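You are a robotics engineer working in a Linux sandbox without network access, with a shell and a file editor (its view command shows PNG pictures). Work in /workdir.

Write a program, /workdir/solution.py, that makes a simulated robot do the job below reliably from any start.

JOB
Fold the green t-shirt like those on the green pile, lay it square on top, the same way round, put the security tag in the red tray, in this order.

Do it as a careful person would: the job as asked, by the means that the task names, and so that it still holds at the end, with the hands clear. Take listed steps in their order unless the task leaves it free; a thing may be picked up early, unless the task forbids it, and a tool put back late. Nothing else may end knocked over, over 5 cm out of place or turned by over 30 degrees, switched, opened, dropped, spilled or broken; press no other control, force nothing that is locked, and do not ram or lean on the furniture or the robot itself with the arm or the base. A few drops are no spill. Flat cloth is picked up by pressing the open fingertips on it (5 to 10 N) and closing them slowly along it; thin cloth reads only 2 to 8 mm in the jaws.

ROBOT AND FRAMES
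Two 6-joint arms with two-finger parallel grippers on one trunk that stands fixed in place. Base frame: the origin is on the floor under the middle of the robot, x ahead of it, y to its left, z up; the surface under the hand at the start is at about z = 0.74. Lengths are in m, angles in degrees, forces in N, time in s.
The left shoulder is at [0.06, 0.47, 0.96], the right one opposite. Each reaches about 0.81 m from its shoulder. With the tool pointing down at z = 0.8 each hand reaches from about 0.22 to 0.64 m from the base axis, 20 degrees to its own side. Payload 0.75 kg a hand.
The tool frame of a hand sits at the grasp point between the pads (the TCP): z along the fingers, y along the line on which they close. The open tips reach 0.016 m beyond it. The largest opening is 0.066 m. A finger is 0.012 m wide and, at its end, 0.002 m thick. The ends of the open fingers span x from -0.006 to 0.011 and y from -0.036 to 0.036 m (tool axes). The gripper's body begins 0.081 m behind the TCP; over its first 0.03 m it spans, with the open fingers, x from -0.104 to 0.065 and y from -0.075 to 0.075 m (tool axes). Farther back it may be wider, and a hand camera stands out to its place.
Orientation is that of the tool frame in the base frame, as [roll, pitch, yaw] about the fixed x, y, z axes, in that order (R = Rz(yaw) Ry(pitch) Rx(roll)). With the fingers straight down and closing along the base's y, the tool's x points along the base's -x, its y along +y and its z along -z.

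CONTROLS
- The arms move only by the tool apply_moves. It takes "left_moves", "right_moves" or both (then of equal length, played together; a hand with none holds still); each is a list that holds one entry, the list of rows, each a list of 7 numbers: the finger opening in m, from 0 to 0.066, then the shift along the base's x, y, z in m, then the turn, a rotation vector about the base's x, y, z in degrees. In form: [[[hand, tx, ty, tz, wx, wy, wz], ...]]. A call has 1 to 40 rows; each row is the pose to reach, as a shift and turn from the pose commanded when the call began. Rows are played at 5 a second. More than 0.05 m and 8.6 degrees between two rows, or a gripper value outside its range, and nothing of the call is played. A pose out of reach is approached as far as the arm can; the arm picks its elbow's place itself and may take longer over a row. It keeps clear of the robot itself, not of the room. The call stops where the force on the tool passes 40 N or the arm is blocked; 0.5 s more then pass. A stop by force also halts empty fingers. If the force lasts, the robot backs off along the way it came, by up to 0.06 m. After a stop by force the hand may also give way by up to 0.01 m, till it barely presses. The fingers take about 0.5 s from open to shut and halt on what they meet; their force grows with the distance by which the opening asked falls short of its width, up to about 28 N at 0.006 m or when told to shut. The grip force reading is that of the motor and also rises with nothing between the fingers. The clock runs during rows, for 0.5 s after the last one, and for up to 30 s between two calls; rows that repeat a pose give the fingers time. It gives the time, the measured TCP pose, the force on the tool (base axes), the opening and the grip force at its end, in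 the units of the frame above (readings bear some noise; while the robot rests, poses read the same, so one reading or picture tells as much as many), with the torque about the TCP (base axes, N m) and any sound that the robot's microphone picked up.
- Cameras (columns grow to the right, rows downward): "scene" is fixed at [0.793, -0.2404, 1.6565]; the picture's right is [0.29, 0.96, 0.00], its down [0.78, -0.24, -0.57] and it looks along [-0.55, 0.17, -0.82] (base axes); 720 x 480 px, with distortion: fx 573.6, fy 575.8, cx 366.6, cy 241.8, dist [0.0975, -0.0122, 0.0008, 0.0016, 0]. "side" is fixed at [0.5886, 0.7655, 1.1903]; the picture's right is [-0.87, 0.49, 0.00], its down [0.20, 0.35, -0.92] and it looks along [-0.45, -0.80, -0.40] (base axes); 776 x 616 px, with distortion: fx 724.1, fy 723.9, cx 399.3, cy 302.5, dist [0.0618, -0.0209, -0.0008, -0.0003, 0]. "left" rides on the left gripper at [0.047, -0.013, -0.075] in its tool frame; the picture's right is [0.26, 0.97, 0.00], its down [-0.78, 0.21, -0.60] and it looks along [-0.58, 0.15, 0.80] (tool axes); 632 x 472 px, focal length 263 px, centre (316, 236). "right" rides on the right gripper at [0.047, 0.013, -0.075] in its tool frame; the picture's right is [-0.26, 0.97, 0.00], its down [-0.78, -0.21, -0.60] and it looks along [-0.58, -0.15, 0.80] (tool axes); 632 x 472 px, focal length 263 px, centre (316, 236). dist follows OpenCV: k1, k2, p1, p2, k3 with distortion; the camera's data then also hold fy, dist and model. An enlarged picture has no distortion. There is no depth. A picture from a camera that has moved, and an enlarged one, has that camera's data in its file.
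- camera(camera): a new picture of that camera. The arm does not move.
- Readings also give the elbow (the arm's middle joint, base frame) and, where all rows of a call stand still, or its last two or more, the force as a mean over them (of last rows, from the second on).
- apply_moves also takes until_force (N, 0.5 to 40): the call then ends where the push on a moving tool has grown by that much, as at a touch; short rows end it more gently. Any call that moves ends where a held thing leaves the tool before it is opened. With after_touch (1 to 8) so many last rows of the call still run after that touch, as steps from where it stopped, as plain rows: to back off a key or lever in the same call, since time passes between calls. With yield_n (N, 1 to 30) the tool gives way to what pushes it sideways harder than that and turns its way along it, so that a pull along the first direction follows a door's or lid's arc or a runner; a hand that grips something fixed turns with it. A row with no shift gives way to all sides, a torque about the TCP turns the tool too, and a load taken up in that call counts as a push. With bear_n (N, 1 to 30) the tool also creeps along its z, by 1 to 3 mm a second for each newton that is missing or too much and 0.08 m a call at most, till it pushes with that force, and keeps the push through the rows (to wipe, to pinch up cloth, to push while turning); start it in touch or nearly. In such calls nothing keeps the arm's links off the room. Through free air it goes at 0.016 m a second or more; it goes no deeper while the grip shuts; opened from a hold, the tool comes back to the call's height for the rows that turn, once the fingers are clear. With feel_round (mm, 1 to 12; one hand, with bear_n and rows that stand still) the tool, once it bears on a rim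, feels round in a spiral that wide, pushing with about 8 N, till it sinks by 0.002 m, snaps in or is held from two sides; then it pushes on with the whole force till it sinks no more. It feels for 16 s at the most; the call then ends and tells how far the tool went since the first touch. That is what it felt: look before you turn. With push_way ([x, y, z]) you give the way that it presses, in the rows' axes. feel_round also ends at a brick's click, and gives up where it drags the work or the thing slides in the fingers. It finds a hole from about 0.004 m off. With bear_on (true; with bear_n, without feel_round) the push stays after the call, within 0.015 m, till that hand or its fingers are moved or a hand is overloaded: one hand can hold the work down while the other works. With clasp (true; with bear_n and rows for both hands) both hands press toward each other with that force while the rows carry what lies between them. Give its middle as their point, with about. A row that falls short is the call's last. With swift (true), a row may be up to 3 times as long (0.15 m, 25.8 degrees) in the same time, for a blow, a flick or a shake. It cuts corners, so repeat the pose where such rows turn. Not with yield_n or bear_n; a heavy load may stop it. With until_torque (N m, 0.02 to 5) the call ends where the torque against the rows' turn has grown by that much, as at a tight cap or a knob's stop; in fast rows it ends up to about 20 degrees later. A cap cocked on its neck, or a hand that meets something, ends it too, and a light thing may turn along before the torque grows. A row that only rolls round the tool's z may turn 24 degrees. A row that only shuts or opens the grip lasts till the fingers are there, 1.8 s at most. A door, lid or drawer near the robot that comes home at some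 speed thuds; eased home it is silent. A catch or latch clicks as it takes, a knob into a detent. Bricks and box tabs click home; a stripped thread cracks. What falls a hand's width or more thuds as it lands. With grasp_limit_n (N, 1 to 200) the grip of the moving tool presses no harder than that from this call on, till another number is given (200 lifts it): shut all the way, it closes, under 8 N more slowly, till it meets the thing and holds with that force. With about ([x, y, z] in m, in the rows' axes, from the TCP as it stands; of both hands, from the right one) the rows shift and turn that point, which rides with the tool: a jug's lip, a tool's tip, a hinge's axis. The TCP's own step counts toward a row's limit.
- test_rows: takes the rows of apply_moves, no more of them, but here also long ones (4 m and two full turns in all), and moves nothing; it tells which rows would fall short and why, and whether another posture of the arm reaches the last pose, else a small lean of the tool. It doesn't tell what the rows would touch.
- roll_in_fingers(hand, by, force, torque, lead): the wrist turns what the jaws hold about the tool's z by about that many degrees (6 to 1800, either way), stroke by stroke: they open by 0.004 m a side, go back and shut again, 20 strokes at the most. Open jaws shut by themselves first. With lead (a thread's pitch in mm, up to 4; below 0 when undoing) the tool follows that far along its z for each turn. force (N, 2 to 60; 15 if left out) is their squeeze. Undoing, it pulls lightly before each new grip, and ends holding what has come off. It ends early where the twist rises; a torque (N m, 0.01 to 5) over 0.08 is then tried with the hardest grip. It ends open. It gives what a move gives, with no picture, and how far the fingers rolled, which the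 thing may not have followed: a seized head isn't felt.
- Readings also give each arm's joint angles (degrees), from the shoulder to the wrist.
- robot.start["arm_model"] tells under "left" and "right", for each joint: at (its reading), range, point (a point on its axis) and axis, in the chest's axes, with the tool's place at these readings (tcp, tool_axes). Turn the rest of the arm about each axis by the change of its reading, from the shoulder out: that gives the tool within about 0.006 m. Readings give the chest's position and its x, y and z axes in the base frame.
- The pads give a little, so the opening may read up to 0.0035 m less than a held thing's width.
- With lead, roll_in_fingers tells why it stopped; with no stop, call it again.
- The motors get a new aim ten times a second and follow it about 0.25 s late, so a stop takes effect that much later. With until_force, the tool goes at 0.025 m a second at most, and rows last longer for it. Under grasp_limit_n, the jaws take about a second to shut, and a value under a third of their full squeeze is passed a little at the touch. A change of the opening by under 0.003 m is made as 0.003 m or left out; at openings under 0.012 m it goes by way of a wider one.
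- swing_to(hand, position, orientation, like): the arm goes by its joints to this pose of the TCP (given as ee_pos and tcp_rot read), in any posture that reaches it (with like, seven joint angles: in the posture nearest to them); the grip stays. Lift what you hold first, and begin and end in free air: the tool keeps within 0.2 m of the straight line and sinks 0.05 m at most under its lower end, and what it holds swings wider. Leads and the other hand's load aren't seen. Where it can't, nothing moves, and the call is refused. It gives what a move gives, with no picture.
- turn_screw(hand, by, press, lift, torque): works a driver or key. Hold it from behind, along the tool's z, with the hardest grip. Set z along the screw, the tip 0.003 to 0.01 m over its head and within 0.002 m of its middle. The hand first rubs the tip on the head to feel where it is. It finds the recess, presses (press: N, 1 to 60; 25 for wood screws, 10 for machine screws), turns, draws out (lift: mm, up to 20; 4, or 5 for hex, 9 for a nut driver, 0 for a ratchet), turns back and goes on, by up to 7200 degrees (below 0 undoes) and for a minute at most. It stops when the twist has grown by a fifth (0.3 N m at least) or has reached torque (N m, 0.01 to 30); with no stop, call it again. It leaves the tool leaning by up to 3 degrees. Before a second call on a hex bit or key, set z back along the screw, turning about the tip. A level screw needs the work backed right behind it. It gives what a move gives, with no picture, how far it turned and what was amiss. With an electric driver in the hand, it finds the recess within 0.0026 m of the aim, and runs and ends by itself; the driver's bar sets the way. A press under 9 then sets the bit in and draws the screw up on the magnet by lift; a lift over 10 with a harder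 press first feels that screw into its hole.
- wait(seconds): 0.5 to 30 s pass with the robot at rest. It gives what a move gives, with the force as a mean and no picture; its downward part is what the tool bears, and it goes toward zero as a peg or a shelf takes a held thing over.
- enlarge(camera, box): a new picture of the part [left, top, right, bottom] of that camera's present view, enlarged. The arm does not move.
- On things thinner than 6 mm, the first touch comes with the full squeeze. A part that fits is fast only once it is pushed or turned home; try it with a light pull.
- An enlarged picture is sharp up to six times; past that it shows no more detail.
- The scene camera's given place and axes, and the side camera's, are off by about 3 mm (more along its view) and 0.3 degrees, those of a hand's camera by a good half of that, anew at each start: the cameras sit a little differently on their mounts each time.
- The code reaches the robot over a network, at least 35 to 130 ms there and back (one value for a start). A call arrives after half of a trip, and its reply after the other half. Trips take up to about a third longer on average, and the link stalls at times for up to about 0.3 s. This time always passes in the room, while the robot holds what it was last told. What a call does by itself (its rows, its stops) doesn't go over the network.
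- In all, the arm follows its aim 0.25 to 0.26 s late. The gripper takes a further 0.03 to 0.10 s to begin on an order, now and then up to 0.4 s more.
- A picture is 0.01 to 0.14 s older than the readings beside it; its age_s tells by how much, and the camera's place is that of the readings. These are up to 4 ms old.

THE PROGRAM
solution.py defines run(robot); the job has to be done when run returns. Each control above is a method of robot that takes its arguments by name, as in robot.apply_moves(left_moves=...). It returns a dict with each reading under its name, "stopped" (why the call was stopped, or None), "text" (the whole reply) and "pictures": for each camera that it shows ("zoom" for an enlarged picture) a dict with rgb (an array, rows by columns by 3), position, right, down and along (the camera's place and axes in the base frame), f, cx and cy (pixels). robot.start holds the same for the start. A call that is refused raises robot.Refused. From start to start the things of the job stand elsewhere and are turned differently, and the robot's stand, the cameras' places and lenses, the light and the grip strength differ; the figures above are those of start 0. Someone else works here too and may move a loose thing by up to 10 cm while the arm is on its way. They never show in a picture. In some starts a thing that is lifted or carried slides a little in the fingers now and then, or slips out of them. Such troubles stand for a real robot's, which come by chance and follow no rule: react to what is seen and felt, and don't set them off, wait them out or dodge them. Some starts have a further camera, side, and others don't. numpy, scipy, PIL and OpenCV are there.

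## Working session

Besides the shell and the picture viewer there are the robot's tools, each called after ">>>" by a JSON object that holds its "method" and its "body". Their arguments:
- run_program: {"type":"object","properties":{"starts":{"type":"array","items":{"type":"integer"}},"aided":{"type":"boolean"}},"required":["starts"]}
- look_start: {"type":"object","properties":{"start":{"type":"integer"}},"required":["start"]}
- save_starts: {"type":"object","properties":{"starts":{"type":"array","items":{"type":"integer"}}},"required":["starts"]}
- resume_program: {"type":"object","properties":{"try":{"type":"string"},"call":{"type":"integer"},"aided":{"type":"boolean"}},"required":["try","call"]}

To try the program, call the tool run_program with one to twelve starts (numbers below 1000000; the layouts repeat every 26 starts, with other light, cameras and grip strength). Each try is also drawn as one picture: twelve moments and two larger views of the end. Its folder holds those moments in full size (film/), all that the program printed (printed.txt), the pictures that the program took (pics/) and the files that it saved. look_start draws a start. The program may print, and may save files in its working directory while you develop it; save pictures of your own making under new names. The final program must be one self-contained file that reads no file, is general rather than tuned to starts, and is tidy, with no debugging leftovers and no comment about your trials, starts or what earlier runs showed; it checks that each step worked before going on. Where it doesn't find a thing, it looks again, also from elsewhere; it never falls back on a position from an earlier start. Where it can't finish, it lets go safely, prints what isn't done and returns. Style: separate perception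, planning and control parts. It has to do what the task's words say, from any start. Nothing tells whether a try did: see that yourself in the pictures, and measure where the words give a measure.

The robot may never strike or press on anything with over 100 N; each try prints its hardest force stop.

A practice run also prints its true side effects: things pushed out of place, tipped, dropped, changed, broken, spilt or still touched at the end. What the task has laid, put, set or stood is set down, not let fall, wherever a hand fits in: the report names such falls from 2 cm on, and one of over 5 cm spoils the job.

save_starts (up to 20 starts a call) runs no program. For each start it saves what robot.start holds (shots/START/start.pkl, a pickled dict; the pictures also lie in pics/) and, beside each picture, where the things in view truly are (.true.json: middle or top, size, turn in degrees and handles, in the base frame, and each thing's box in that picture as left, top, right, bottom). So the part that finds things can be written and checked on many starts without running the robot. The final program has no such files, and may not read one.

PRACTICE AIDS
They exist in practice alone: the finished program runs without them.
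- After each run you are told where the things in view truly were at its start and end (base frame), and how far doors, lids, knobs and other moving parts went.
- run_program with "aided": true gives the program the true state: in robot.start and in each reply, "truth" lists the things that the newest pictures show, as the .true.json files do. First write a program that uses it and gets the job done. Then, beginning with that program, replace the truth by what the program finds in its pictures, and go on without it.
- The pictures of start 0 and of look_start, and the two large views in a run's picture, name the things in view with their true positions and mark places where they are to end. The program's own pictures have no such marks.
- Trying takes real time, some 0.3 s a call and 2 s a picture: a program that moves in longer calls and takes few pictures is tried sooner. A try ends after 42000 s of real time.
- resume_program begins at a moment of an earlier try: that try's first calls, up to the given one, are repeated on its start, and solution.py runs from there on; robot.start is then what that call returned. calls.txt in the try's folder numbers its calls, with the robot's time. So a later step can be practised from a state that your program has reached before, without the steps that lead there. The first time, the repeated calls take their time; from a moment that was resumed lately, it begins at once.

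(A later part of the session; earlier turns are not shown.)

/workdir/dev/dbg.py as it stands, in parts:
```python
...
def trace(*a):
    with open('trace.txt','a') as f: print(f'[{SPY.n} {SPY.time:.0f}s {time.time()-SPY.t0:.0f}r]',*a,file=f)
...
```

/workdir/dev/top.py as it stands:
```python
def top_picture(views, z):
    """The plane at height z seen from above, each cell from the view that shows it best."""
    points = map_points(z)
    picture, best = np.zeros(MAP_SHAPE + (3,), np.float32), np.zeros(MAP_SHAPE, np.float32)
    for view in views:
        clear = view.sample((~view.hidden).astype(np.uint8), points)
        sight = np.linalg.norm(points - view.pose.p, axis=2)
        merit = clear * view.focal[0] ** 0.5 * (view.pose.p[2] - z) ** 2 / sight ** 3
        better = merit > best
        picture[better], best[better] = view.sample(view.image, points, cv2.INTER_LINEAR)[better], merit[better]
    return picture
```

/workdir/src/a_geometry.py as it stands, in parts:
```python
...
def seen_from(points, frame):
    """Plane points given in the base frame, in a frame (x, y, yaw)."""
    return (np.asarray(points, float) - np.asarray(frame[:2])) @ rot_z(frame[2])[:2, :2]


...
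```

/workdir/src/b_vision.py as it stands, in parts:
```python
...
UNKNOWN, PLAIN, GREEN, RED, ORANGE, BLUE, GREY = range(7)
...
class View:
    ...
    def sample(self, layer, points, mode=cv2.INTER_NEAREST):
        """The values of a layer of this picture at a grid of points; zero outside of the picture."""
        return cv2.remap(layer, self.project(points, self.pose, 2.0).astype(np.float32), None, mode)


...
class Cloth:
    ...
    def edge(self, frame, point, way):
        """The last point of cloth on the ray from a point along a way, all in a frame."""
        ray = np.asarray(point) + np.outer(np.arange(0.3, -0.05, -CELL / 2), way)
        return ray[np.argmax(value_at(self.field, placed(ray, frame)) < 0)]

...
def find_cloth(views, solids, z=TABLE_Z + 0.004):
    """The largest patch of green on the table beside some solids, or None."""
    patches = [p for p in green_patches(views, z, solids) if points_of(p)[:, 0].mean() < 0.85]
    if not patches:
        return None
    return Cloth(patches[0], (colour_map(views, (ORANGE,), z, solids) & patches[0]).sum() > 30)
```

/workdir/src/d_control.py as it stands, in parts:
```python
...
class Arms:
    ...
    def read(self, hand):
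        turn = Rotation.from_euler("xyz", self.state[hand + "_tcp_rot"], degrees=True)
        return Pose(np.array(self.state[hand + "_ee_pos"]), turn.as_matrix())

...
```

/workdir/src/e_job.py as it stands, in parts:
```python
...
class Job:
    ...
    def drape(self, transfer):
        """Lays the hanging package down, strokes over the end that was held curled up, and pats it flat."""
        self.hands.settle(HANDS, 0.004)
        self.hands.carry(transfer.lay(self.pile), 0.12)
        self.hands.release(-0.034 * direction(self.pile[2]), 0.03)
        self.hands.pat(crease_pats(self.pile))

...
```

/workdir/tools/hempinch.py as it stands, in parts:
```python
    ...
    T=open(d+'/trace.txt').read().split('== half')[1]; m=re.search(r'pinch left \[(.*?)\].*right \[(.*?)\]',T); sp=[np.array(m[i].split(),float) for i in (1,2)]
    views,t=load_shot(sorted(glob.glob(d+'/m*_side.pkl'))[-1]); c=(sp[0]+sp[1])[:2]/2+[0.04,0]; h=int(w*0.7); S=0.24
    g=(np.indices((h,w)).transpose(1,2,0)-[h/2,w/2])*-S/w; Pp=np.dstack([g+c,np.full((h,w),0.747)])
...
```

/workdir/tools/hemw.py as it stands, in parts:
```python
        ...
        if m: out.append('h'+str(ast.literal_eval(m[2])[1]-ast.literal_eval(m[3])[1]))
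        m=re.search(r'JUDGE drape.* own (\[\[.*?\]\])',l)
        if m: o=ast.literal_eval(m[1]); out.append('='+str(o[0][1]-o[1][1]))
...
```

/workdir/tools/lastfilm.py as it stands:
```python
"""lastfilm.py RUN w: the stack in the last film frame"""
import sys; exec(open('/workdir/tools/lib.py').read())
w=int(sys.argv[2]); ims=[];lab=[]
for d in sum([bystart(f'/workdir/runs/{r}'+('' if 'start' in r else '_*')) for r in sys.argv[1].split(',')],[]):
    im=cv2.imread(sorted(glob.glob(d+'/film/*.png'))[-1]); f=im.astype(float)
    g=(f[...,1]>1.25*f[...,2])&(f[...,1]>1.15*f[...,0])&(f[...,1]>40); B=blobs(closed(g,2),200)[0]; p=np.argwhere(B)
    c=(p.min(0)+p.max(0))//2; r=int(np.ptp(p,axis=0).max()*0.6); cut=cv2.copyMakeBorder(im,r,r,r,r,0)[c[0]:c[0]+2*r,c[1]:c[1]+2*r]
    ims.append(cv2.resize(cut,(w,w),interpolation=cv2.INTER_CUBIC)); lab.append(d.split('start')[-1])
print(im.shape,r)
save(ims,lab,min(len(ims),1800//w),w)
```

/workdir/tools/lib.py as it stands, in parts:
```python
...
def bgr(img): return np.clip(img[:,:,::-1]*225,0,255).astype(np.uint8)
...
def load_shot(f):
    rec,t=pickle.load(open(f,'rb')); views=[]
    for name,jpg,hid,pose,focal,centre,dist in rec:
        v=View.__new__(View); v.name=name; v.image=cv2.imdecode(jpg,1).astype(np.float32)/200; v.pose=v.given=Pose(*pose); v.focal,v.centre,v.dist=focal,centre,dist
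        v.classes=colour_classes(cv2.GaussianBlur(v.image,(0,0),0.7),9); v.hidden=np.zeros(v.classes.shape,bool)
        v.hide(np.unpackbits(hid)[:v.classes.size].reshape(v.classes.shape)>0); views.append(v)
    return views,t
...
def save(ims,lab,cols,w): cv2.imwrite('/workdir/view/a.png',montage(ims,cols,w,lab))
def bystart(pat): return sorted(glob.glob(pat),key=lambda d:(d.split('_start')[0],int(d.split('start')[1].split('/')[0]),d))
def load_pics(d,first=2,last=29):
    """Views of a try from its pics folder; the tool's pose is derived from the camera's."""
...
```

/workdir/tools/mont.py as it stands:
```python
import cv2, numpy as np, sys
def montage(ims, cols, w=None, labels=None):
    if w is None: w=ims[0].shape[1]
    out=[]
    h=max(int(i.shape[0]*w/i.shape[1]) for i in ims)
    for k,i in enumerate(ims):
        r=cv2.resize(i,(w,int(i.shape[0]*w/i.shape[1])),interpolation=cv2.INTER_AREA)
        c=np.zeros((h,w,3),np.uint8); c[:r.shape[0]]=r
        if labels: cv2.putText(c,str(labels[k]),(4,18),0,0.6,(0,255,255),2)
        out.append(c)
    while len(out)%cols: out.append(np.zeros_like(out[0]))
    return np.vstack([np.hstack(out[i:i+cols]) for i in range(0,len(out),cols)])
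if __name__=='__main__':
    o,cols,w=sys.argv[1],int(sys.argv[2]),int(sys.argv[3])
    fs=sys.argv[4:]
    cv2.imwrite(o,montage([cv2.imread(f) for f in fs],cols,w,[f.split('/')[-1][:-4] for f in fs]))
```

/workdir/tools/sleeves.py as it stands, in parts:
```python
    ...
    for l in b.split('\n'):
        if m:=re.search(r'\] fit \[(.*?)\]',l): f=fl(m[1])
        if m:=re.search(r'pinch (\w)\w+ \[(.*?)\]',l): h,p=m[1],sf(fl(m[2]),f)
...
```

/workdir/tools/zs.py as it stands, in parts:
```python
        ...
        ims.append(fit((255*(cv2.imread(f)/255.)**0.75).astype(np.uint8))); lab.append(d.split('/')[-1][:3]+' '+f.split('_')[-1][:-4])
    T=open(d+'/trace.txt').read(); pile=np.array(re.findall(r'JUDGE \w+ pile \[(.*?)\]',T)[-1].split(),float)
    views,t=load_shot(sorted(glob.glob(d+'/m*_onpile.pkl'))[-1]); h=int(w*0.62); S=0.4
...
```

View /workdir/view/a.png

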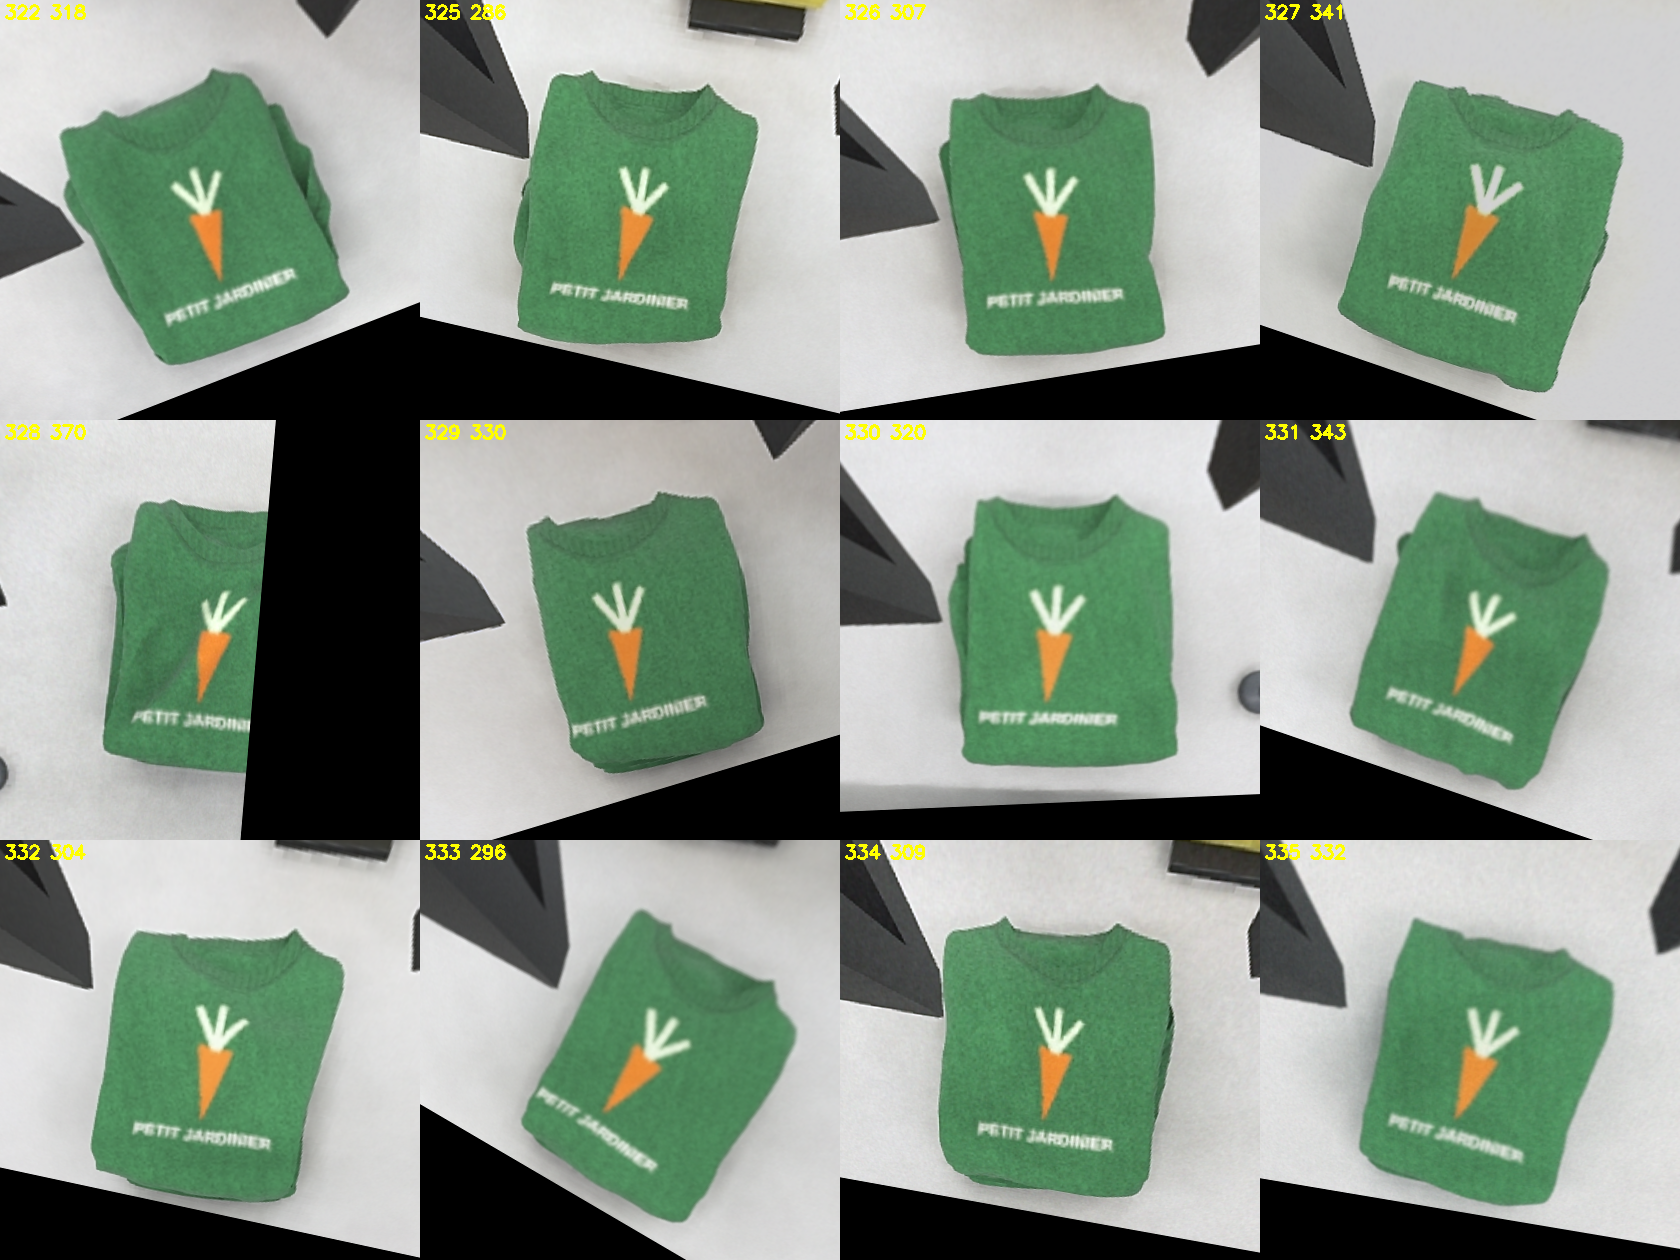

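```bash
cd /workdir && ls runs/040_start322; cat > tools/truth.py <<'EOF'
"""truth.py < lines 'start px py yaw | mid | h0 | h1 | s2 | s3 | neck' (mm)"""
import sys,numpy as np
for l in sys.stdin:
    a=l.replace('|',' ').split()
    if not a: continue
    n=np.array(a[1:],float); p=n[:2]; y=np.radians(n[2]+90); R=np.array([[np.cos(y),np.sin(y)],[-np.sin(y),np.cos(y)]])
    q=[np.round(R@(x-p)).astype(int).tolist() for x in n[3:].reshape(-1,2)]
    print(a[0],'mid',q[0],'hem',*q[1:3],'sleeves',*q[3:5],'neck',q[5])
EOF
python3 tools/truth.py <<'EOF'
322 483 -311 -66 480 -305 531 -192 588 -378 476 -255 539 -283 595 -266
325 602 -419 -99 591 -406 649 -366 683 -473 646 -398 638 -387 713 -432
326 516 -494 -80 503 -496 571 -464 579 -561 549 -447 575 -451 629 -484
327 589 -575 -109 583 -562 656 -551 589 -673 619 -581 653 -573 709 -598
328 421 -188 -100 417 -191 515 -148 486 -260 478 -197 427 -236 534 -202
330 384 -446 -87 365 -444 445 -391 438 -477 392 -445 421 -397 492 -435
331 566 -373 -107 554 -365 660 -338 594 -435 559 -410 630 -347 673 -414
333 543 -383 -116 537 -376 607 -388 567 -461 574 -369 620 -372 645 -430
334 591 -365 -91 588 -361 667 -336 651 -454 642 -326 642 -305 713 -371
335 524 -512 -102 521 -511 607 -500 569 -582 590 -524 573 -476 637 -541
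EOF
sed -n '/^def load_pics/,/^def /p' tools/lib.py; python3 tools/lastfilm.py 040 300
```

```text
calls.txt
film
film.png
pics
printed.txt
solution.py
322 mid [0, 7] hem [92, 89] [69, -104] sleeves [16, 54] [63, 3] neck [121, -4]
325 mid [-13, 11] hem [38, 60] [88, -41] sleeves [40, 28] [31, 37] neck [112, 5]
326 mid [-13, 0] hem [59, 20] [50, -77] sleeves [41, 41] [66, 32] neck [113, -10]
327 mid [-10, 10] hem [56, 45] [32, -93] sleeves [30, 4] [60, 23] neck [121, 17]
328 mid [-3, -4] hem [86, 56] [77, -60] sleeves [58, 1] [14, -46] neck [114, 6]
330 mid [-19, 3] hem [64, 52] [52, -34] sleeves [8, 1] [40, 47] neck [108, 5]
331 mid [-14, 4] hem [80, 61] [45, -51] sleeves [4, -37] [54, 44] neck [114, -8]
333 mid [-8, 4] hem [60, 24] [56, -60] sleeves [22, 26] [64, 44] neck [112, 2]
334 mid [-3, 4] hem [75, 30] [62, -88] sleeves [50, 40] [50, 61] neck [122, -4]
335 mid [-3, 0] hem [79, 29] [59, -59] sleeves [67, 2] [40, 45] neck [117, -5]
def load_pics(d,first=2,last=29):
    """Views of a try from its pics folder; the tool's pose is derived from the camera's."""
    s0=pickle.load(open('/workdir/shots/0/start.pkl','rb')); views=[]; mount={}
    for h in HANDS:
        R=Rotation.from_euler('xyz',s0[h+'_tcp_rot'],degrees=True).as_matrix(); v=View(h,s0['pictures'][h]); mount[h]=(R.T@(v.given.p-s0[h+'_ee_pos']),R.T@v.given.R)
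    for f in sorted(glob.glob(d+'/pics/*.png')):
        n,name=f.split('/')[-1][:-4].split('_',1)
        if not first<=int(n)<=last: continue
        pic=json.load(open(f[:-3]+'json')); pic['rgb']=cv2.imread(f)[:,:,::-1]; v=View(name,pic); v.n=int(n)
        if name in HANDS:
            R=Rotation.from_matrix(v.given.R@mount[name][1].T).as_matrix(); v.read=Pose(v.given.p-R@mount[name][0],R)
        views.append(v)
    return views
(400, 640, 3) 88
```

View /workdir/view/a.png

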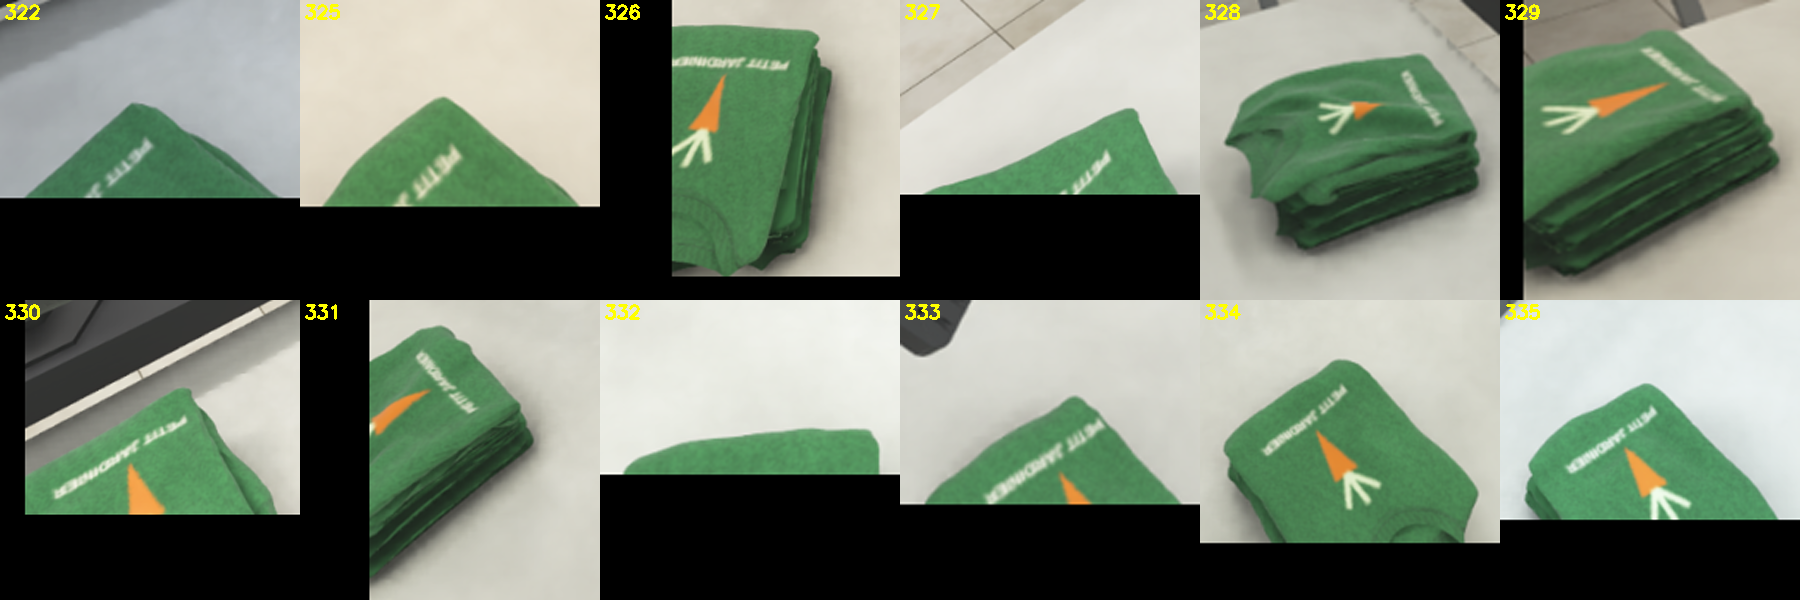

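```bash
cd /workdir && python3 tools/sides.py 040 300
```

```text
(no output)
```

View /workdir/view/a.png

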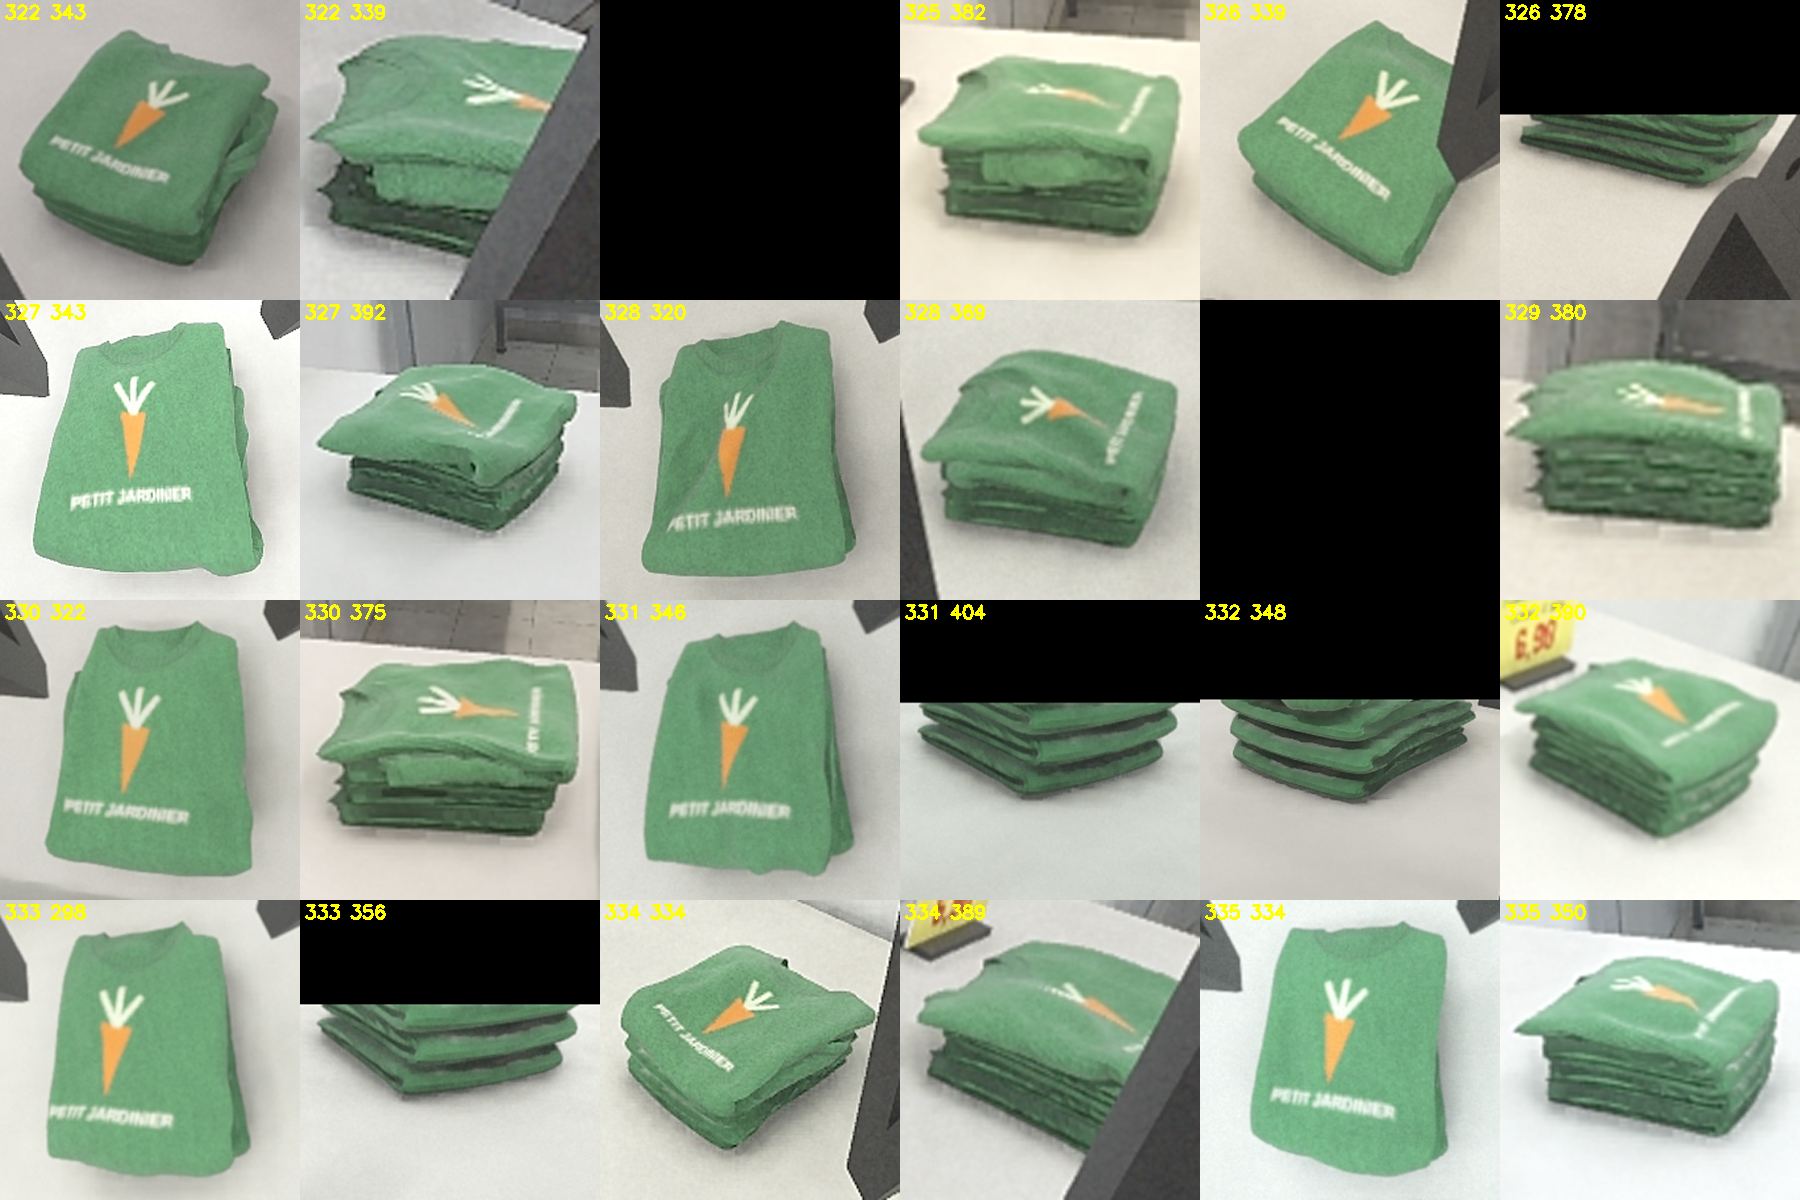

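```bash
cd /workdir && cat tools/story.py | head -20; python3 tools/story.py 040_start322,040_start328 200 18
```

```text
"""story.py RUN_startS[,..] w count: top views before the lay in unaided tries (uncalibrated single views)"""
import sys; exec(open('/workdir/tools/lib.py').read())
w=int(sys.argv[2]); cnt=int(sys.argv[3]); ims=[];lab=[]
for d in sum([bystart(f'/workdir/runs/{r}'+('' if 'start' in r else '_*')) for r in sys.argv[1].split(',')],[]):
    got=[]
    for f in sorted(glob.glob(d+'/pics/*_left.json')):
        j=json.load(open(f)); n=int(f.split('/')[-1][:3])
        if n>40 and j['position'][2]>1.12 and glob.glob(d+f'/pics/{n+1:03d}_right.png') and (glob.glob(d+f'/pics/{n+4:03d}_right.png') or glob.glob(d+f'/pics/{n+5:03d}_right.png')) and (not got or n-got[-1].n>5):
            v=load_pics(d,n,n)[0]
            sp=v.on_plane(np.argwhere(v.classes[::4,::4]==GREEN)[:,::-1]*4.0,0.745) if (v.classes[::4,::4]==GREEN).any() else np.zeros((0,2))
            if (sp[:,1]>0.03).sum()>150: got.append(v)
    got=([None]*cnt+got)[-cnt:]
    for v in got:
        g=(np.indices((w,w)).transpose(1,2,0)-w/2)*-0.56/w; Pp=np.dstack([g+[0.49,0.05],np.full((w,w),0.745)])
        ims.append(bgr(v.sample(v.image,Pp,cv2.INTER_LINEAR)).copy() if v else np.zeros((w,w,3),np.uint8)); lab.append(d.split('start')[-1]+' '+str(v and v.n))
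save(ims,lab,cnt,w)
```

View /workdir/view/a.png

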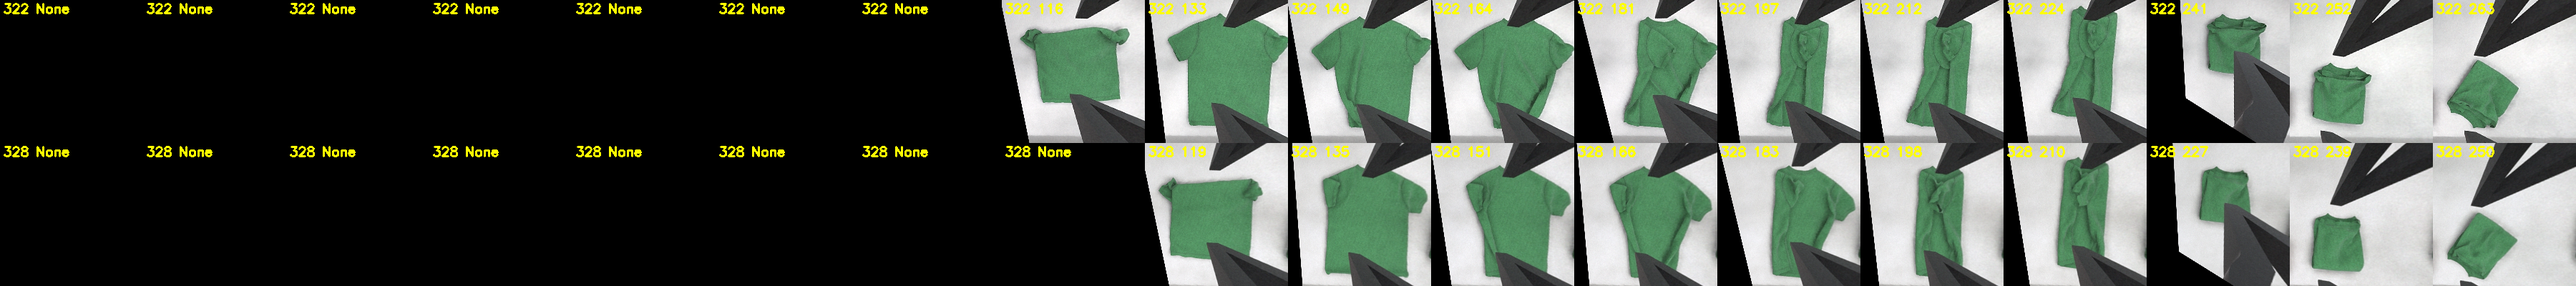

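```bash
cd /workdir && cat > tools/tops.py <<'EOF'
"""tops.py RUN_startS n1,n2,.. w [x y size]: single top views"""
import sys; exec(open('/workdir/tools/lib.py').read())
w=int(sys.argv[3]); x,y,S=map(float,sys.argv[4:7]) if len(sys.argv)>4 else (0.49,0.03,0.52); ims=[];lab=[]
for n in map(int,sys.argv[2].split(',')):
    v=load_pics('/workdir/runs/'+sys.argv[1],n,n)[0]
    g=(np.indices((w,w)).transpose(1,2,0)-w/2)*-S/w; Pp=np.dstack([g+[x,y],np.full((w,w),0.745)])
    im=v.sample(v.image,Pp,cv2.INTER_CUBIC); gl=np.median(im[v.sample(v.classes,Pp)==GREEN][:,1]); ims.append(bgr((im/gl)**1.6*0.62).copy()); lab.append(str(n))
save(ims,lab,min(len(ims),1800//w),w)
EOF
ls runs/040_start322/pics | grep png | awk -F_ '$1>145 && $1<250{printf "%s%s ",$1,substr($2,1,1)}'; python3 tools/tops.py 040_start322 152,167,184,227,244 360
```

```text
149l 150r 152l 153r 155r 164l 165r 167l 168r 171l 181l 182r 184l 185r 187r 197l 198r 200l 201r 204l 212l 213r 216l 217r 224l 225r 228l 229r 231l 232r 241l 242r 244l 245r /workdir/tools/tops.py:7: RuntimeWarning: invalid value encountered in power
  im=v.sample(v.image,Pp,cv2.INTER_CUBIC); gl=np.median(im[v.sample(v.classes,Pp)==GREEN][:,1]); ims.append(bgr((im/gl)**1.6*0.62).copy()); lab.append(str(n))
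<string>:7: RuntimeWarning: invalid value encountered in cast
Traceback (most recent call last):
  File "/workdir/tools/tops.py", line 5, in <module>
    v=load_pics('/workdir/runs/'+sys.argv[1],n,n)[0]
      ~~~~~~~~~~~~~~~~~~~~~~~~~~~~~~~~~~~~~~~~~~~^^^
IndexError: list index out of range
```

View /workdir/view/a.png

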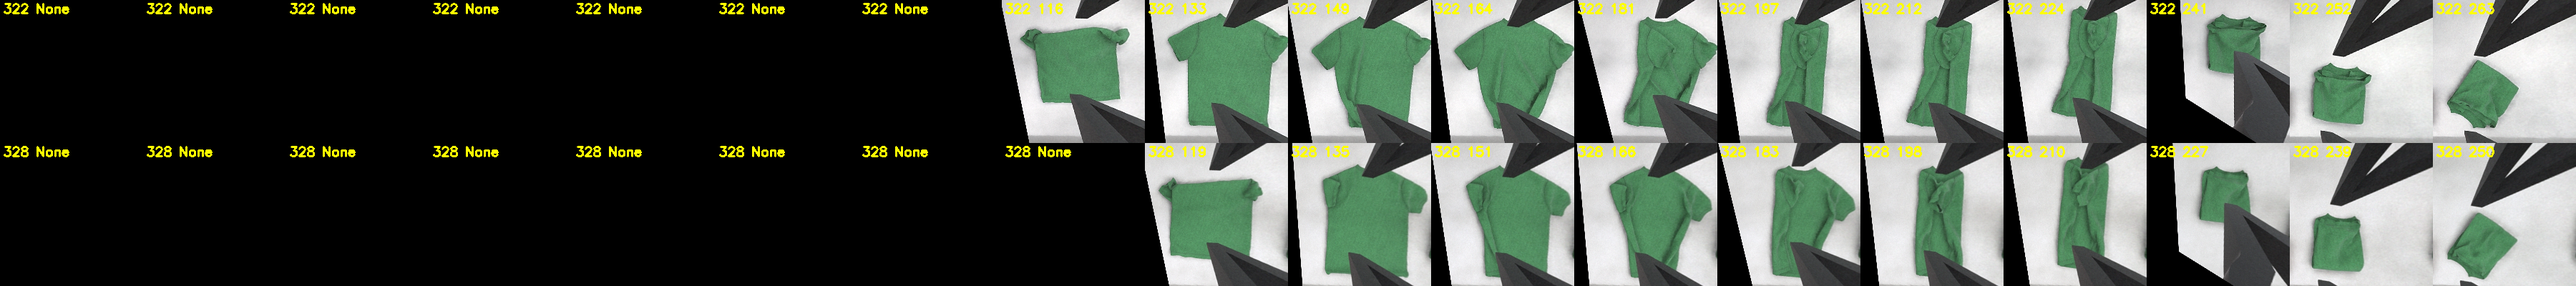

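```bash
cd /workdir && python3 tools/tops.py 040_start322 152,167,184,228,244 360 2>/dev/null
```

```text
(no output)
```

View /workdir/view/a.png

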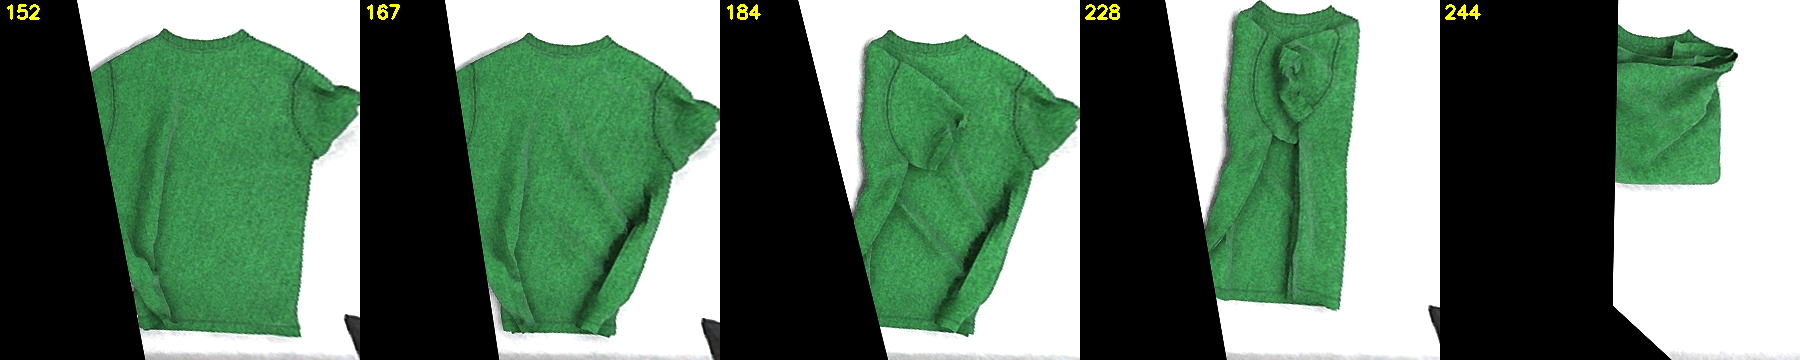

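```bash
cd /workdir && cat > /tmp/h5.py <<'EOF'
import sys,re,ast; exec(open('/workdir/tools/lib.py').read())
for d in bystart('/workdir/runs/031_*')+bystart('/workdir/runs/032_*')+bystart('/workdir/runs/033_*'):
    T=open(d+'/trace.txt').read().replace('\n      own',' own')
    if 'JUDGE' not in T: continue
    a=T.rsplit('== half',1)[0]; f=np.array(re.findall(r'\] fit \[(.*?)\]',a)[-1].split(),float)
    fs=sorted(glob.glob(d+'/m*_side.pkl'))
    if not fs: continue
    views,t=load_shot(fs[-1]); c=find_cloth(views,[]); l=ast.literal_eval(re.search(r'JUDGE drape.* own (\[\[.*?\]\])',T)[1])
    u=c.edge(f,(-0.25,0),(-1.0,0))[0]+0.02
    print(d[-3:],*[f"e{1000*side*c.edge(f,(u,0),(0,side))[1]:.0f} c{1000*side*seen_from(t['own_corners'][k][:2],f)[1]:.0f} L{-side*l[k][1]}" for side,k in ((1,1),(-1,0))],end=' | ')
EOF
python3 /tmp/h5.py;  python3 tools/tops.py 040_start322 198,201,204,213,217 360 2>/dev/null
```

```text
260 e72 c14 L74 e73 c6 L102 | 263 e71 c8 L86 e71 c10 L74 | 264 e64 c5 L65 e65 c-10 L44 | 265 e64 c4 L61 e68 c8 L59 | 268 e62 c1 L59 e61 c9 L58 | 270 e93 c97 L84 e45 c10 L15 | 271 e40 c39 L83 e95 c93 L41 | 272 e54 c88 L116 e65 c99 L81 | 276 e87 c93 L38 e46 c67 L93 | 280 e74 c19 L77 e49 c-8 L59 | 281 e82 c82 L112 e56 c65 L108 | 284 e54 c-8 L81 e72 c4 L67 | 286 e73 c15 L76 e68 c-0 L50 | 287 e57 c2 L73 e85 c20 L43 | 288 e59 c5 L102 e87 c34 L94 | 292 e41 c-25 L56 e82 c35 L86 | 293 e65 c2 L78 e94 c27 L110 | 294 e66 c8 L79 e91 c34 L51 | 295 e82 c23 L95 e79 c17 L81 | 298 e87 c28 L84 e68 c-5 L63 | 300 e72 c14 L86 e81 c16 L38 | 301 e66 c2 L87 e107 c45 L58 | 303 e59 c-5 L63 e90 c26 L50 | 309 e58 c2 L95 e103 c39 L67 | 312 e55 c-7 L41 e81 c50 L48 | 313 e57 c-8 L36 e88 c36 L68 | 314 e60 c11 L62 e106 c25 L43 | 315 e81 c17 L49 e88 c26 L59 | 316 e87 c37 L69 e69 c21 L58 |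 317 e67 c3 L66 e83 c27 L33 | 318 e84 c35 L60 e65 c-3 L72 | 319 e78 c10 L47 e72 c10 L61 | 320 e67 c9 L77 e86 c39 L52 | 321 e74 c11 L96 e85 c9 L42 | 323 e72 c8 L38 e79 c22 L63 | 324 e83 c32 L83 e78 c3 L55 | 
```

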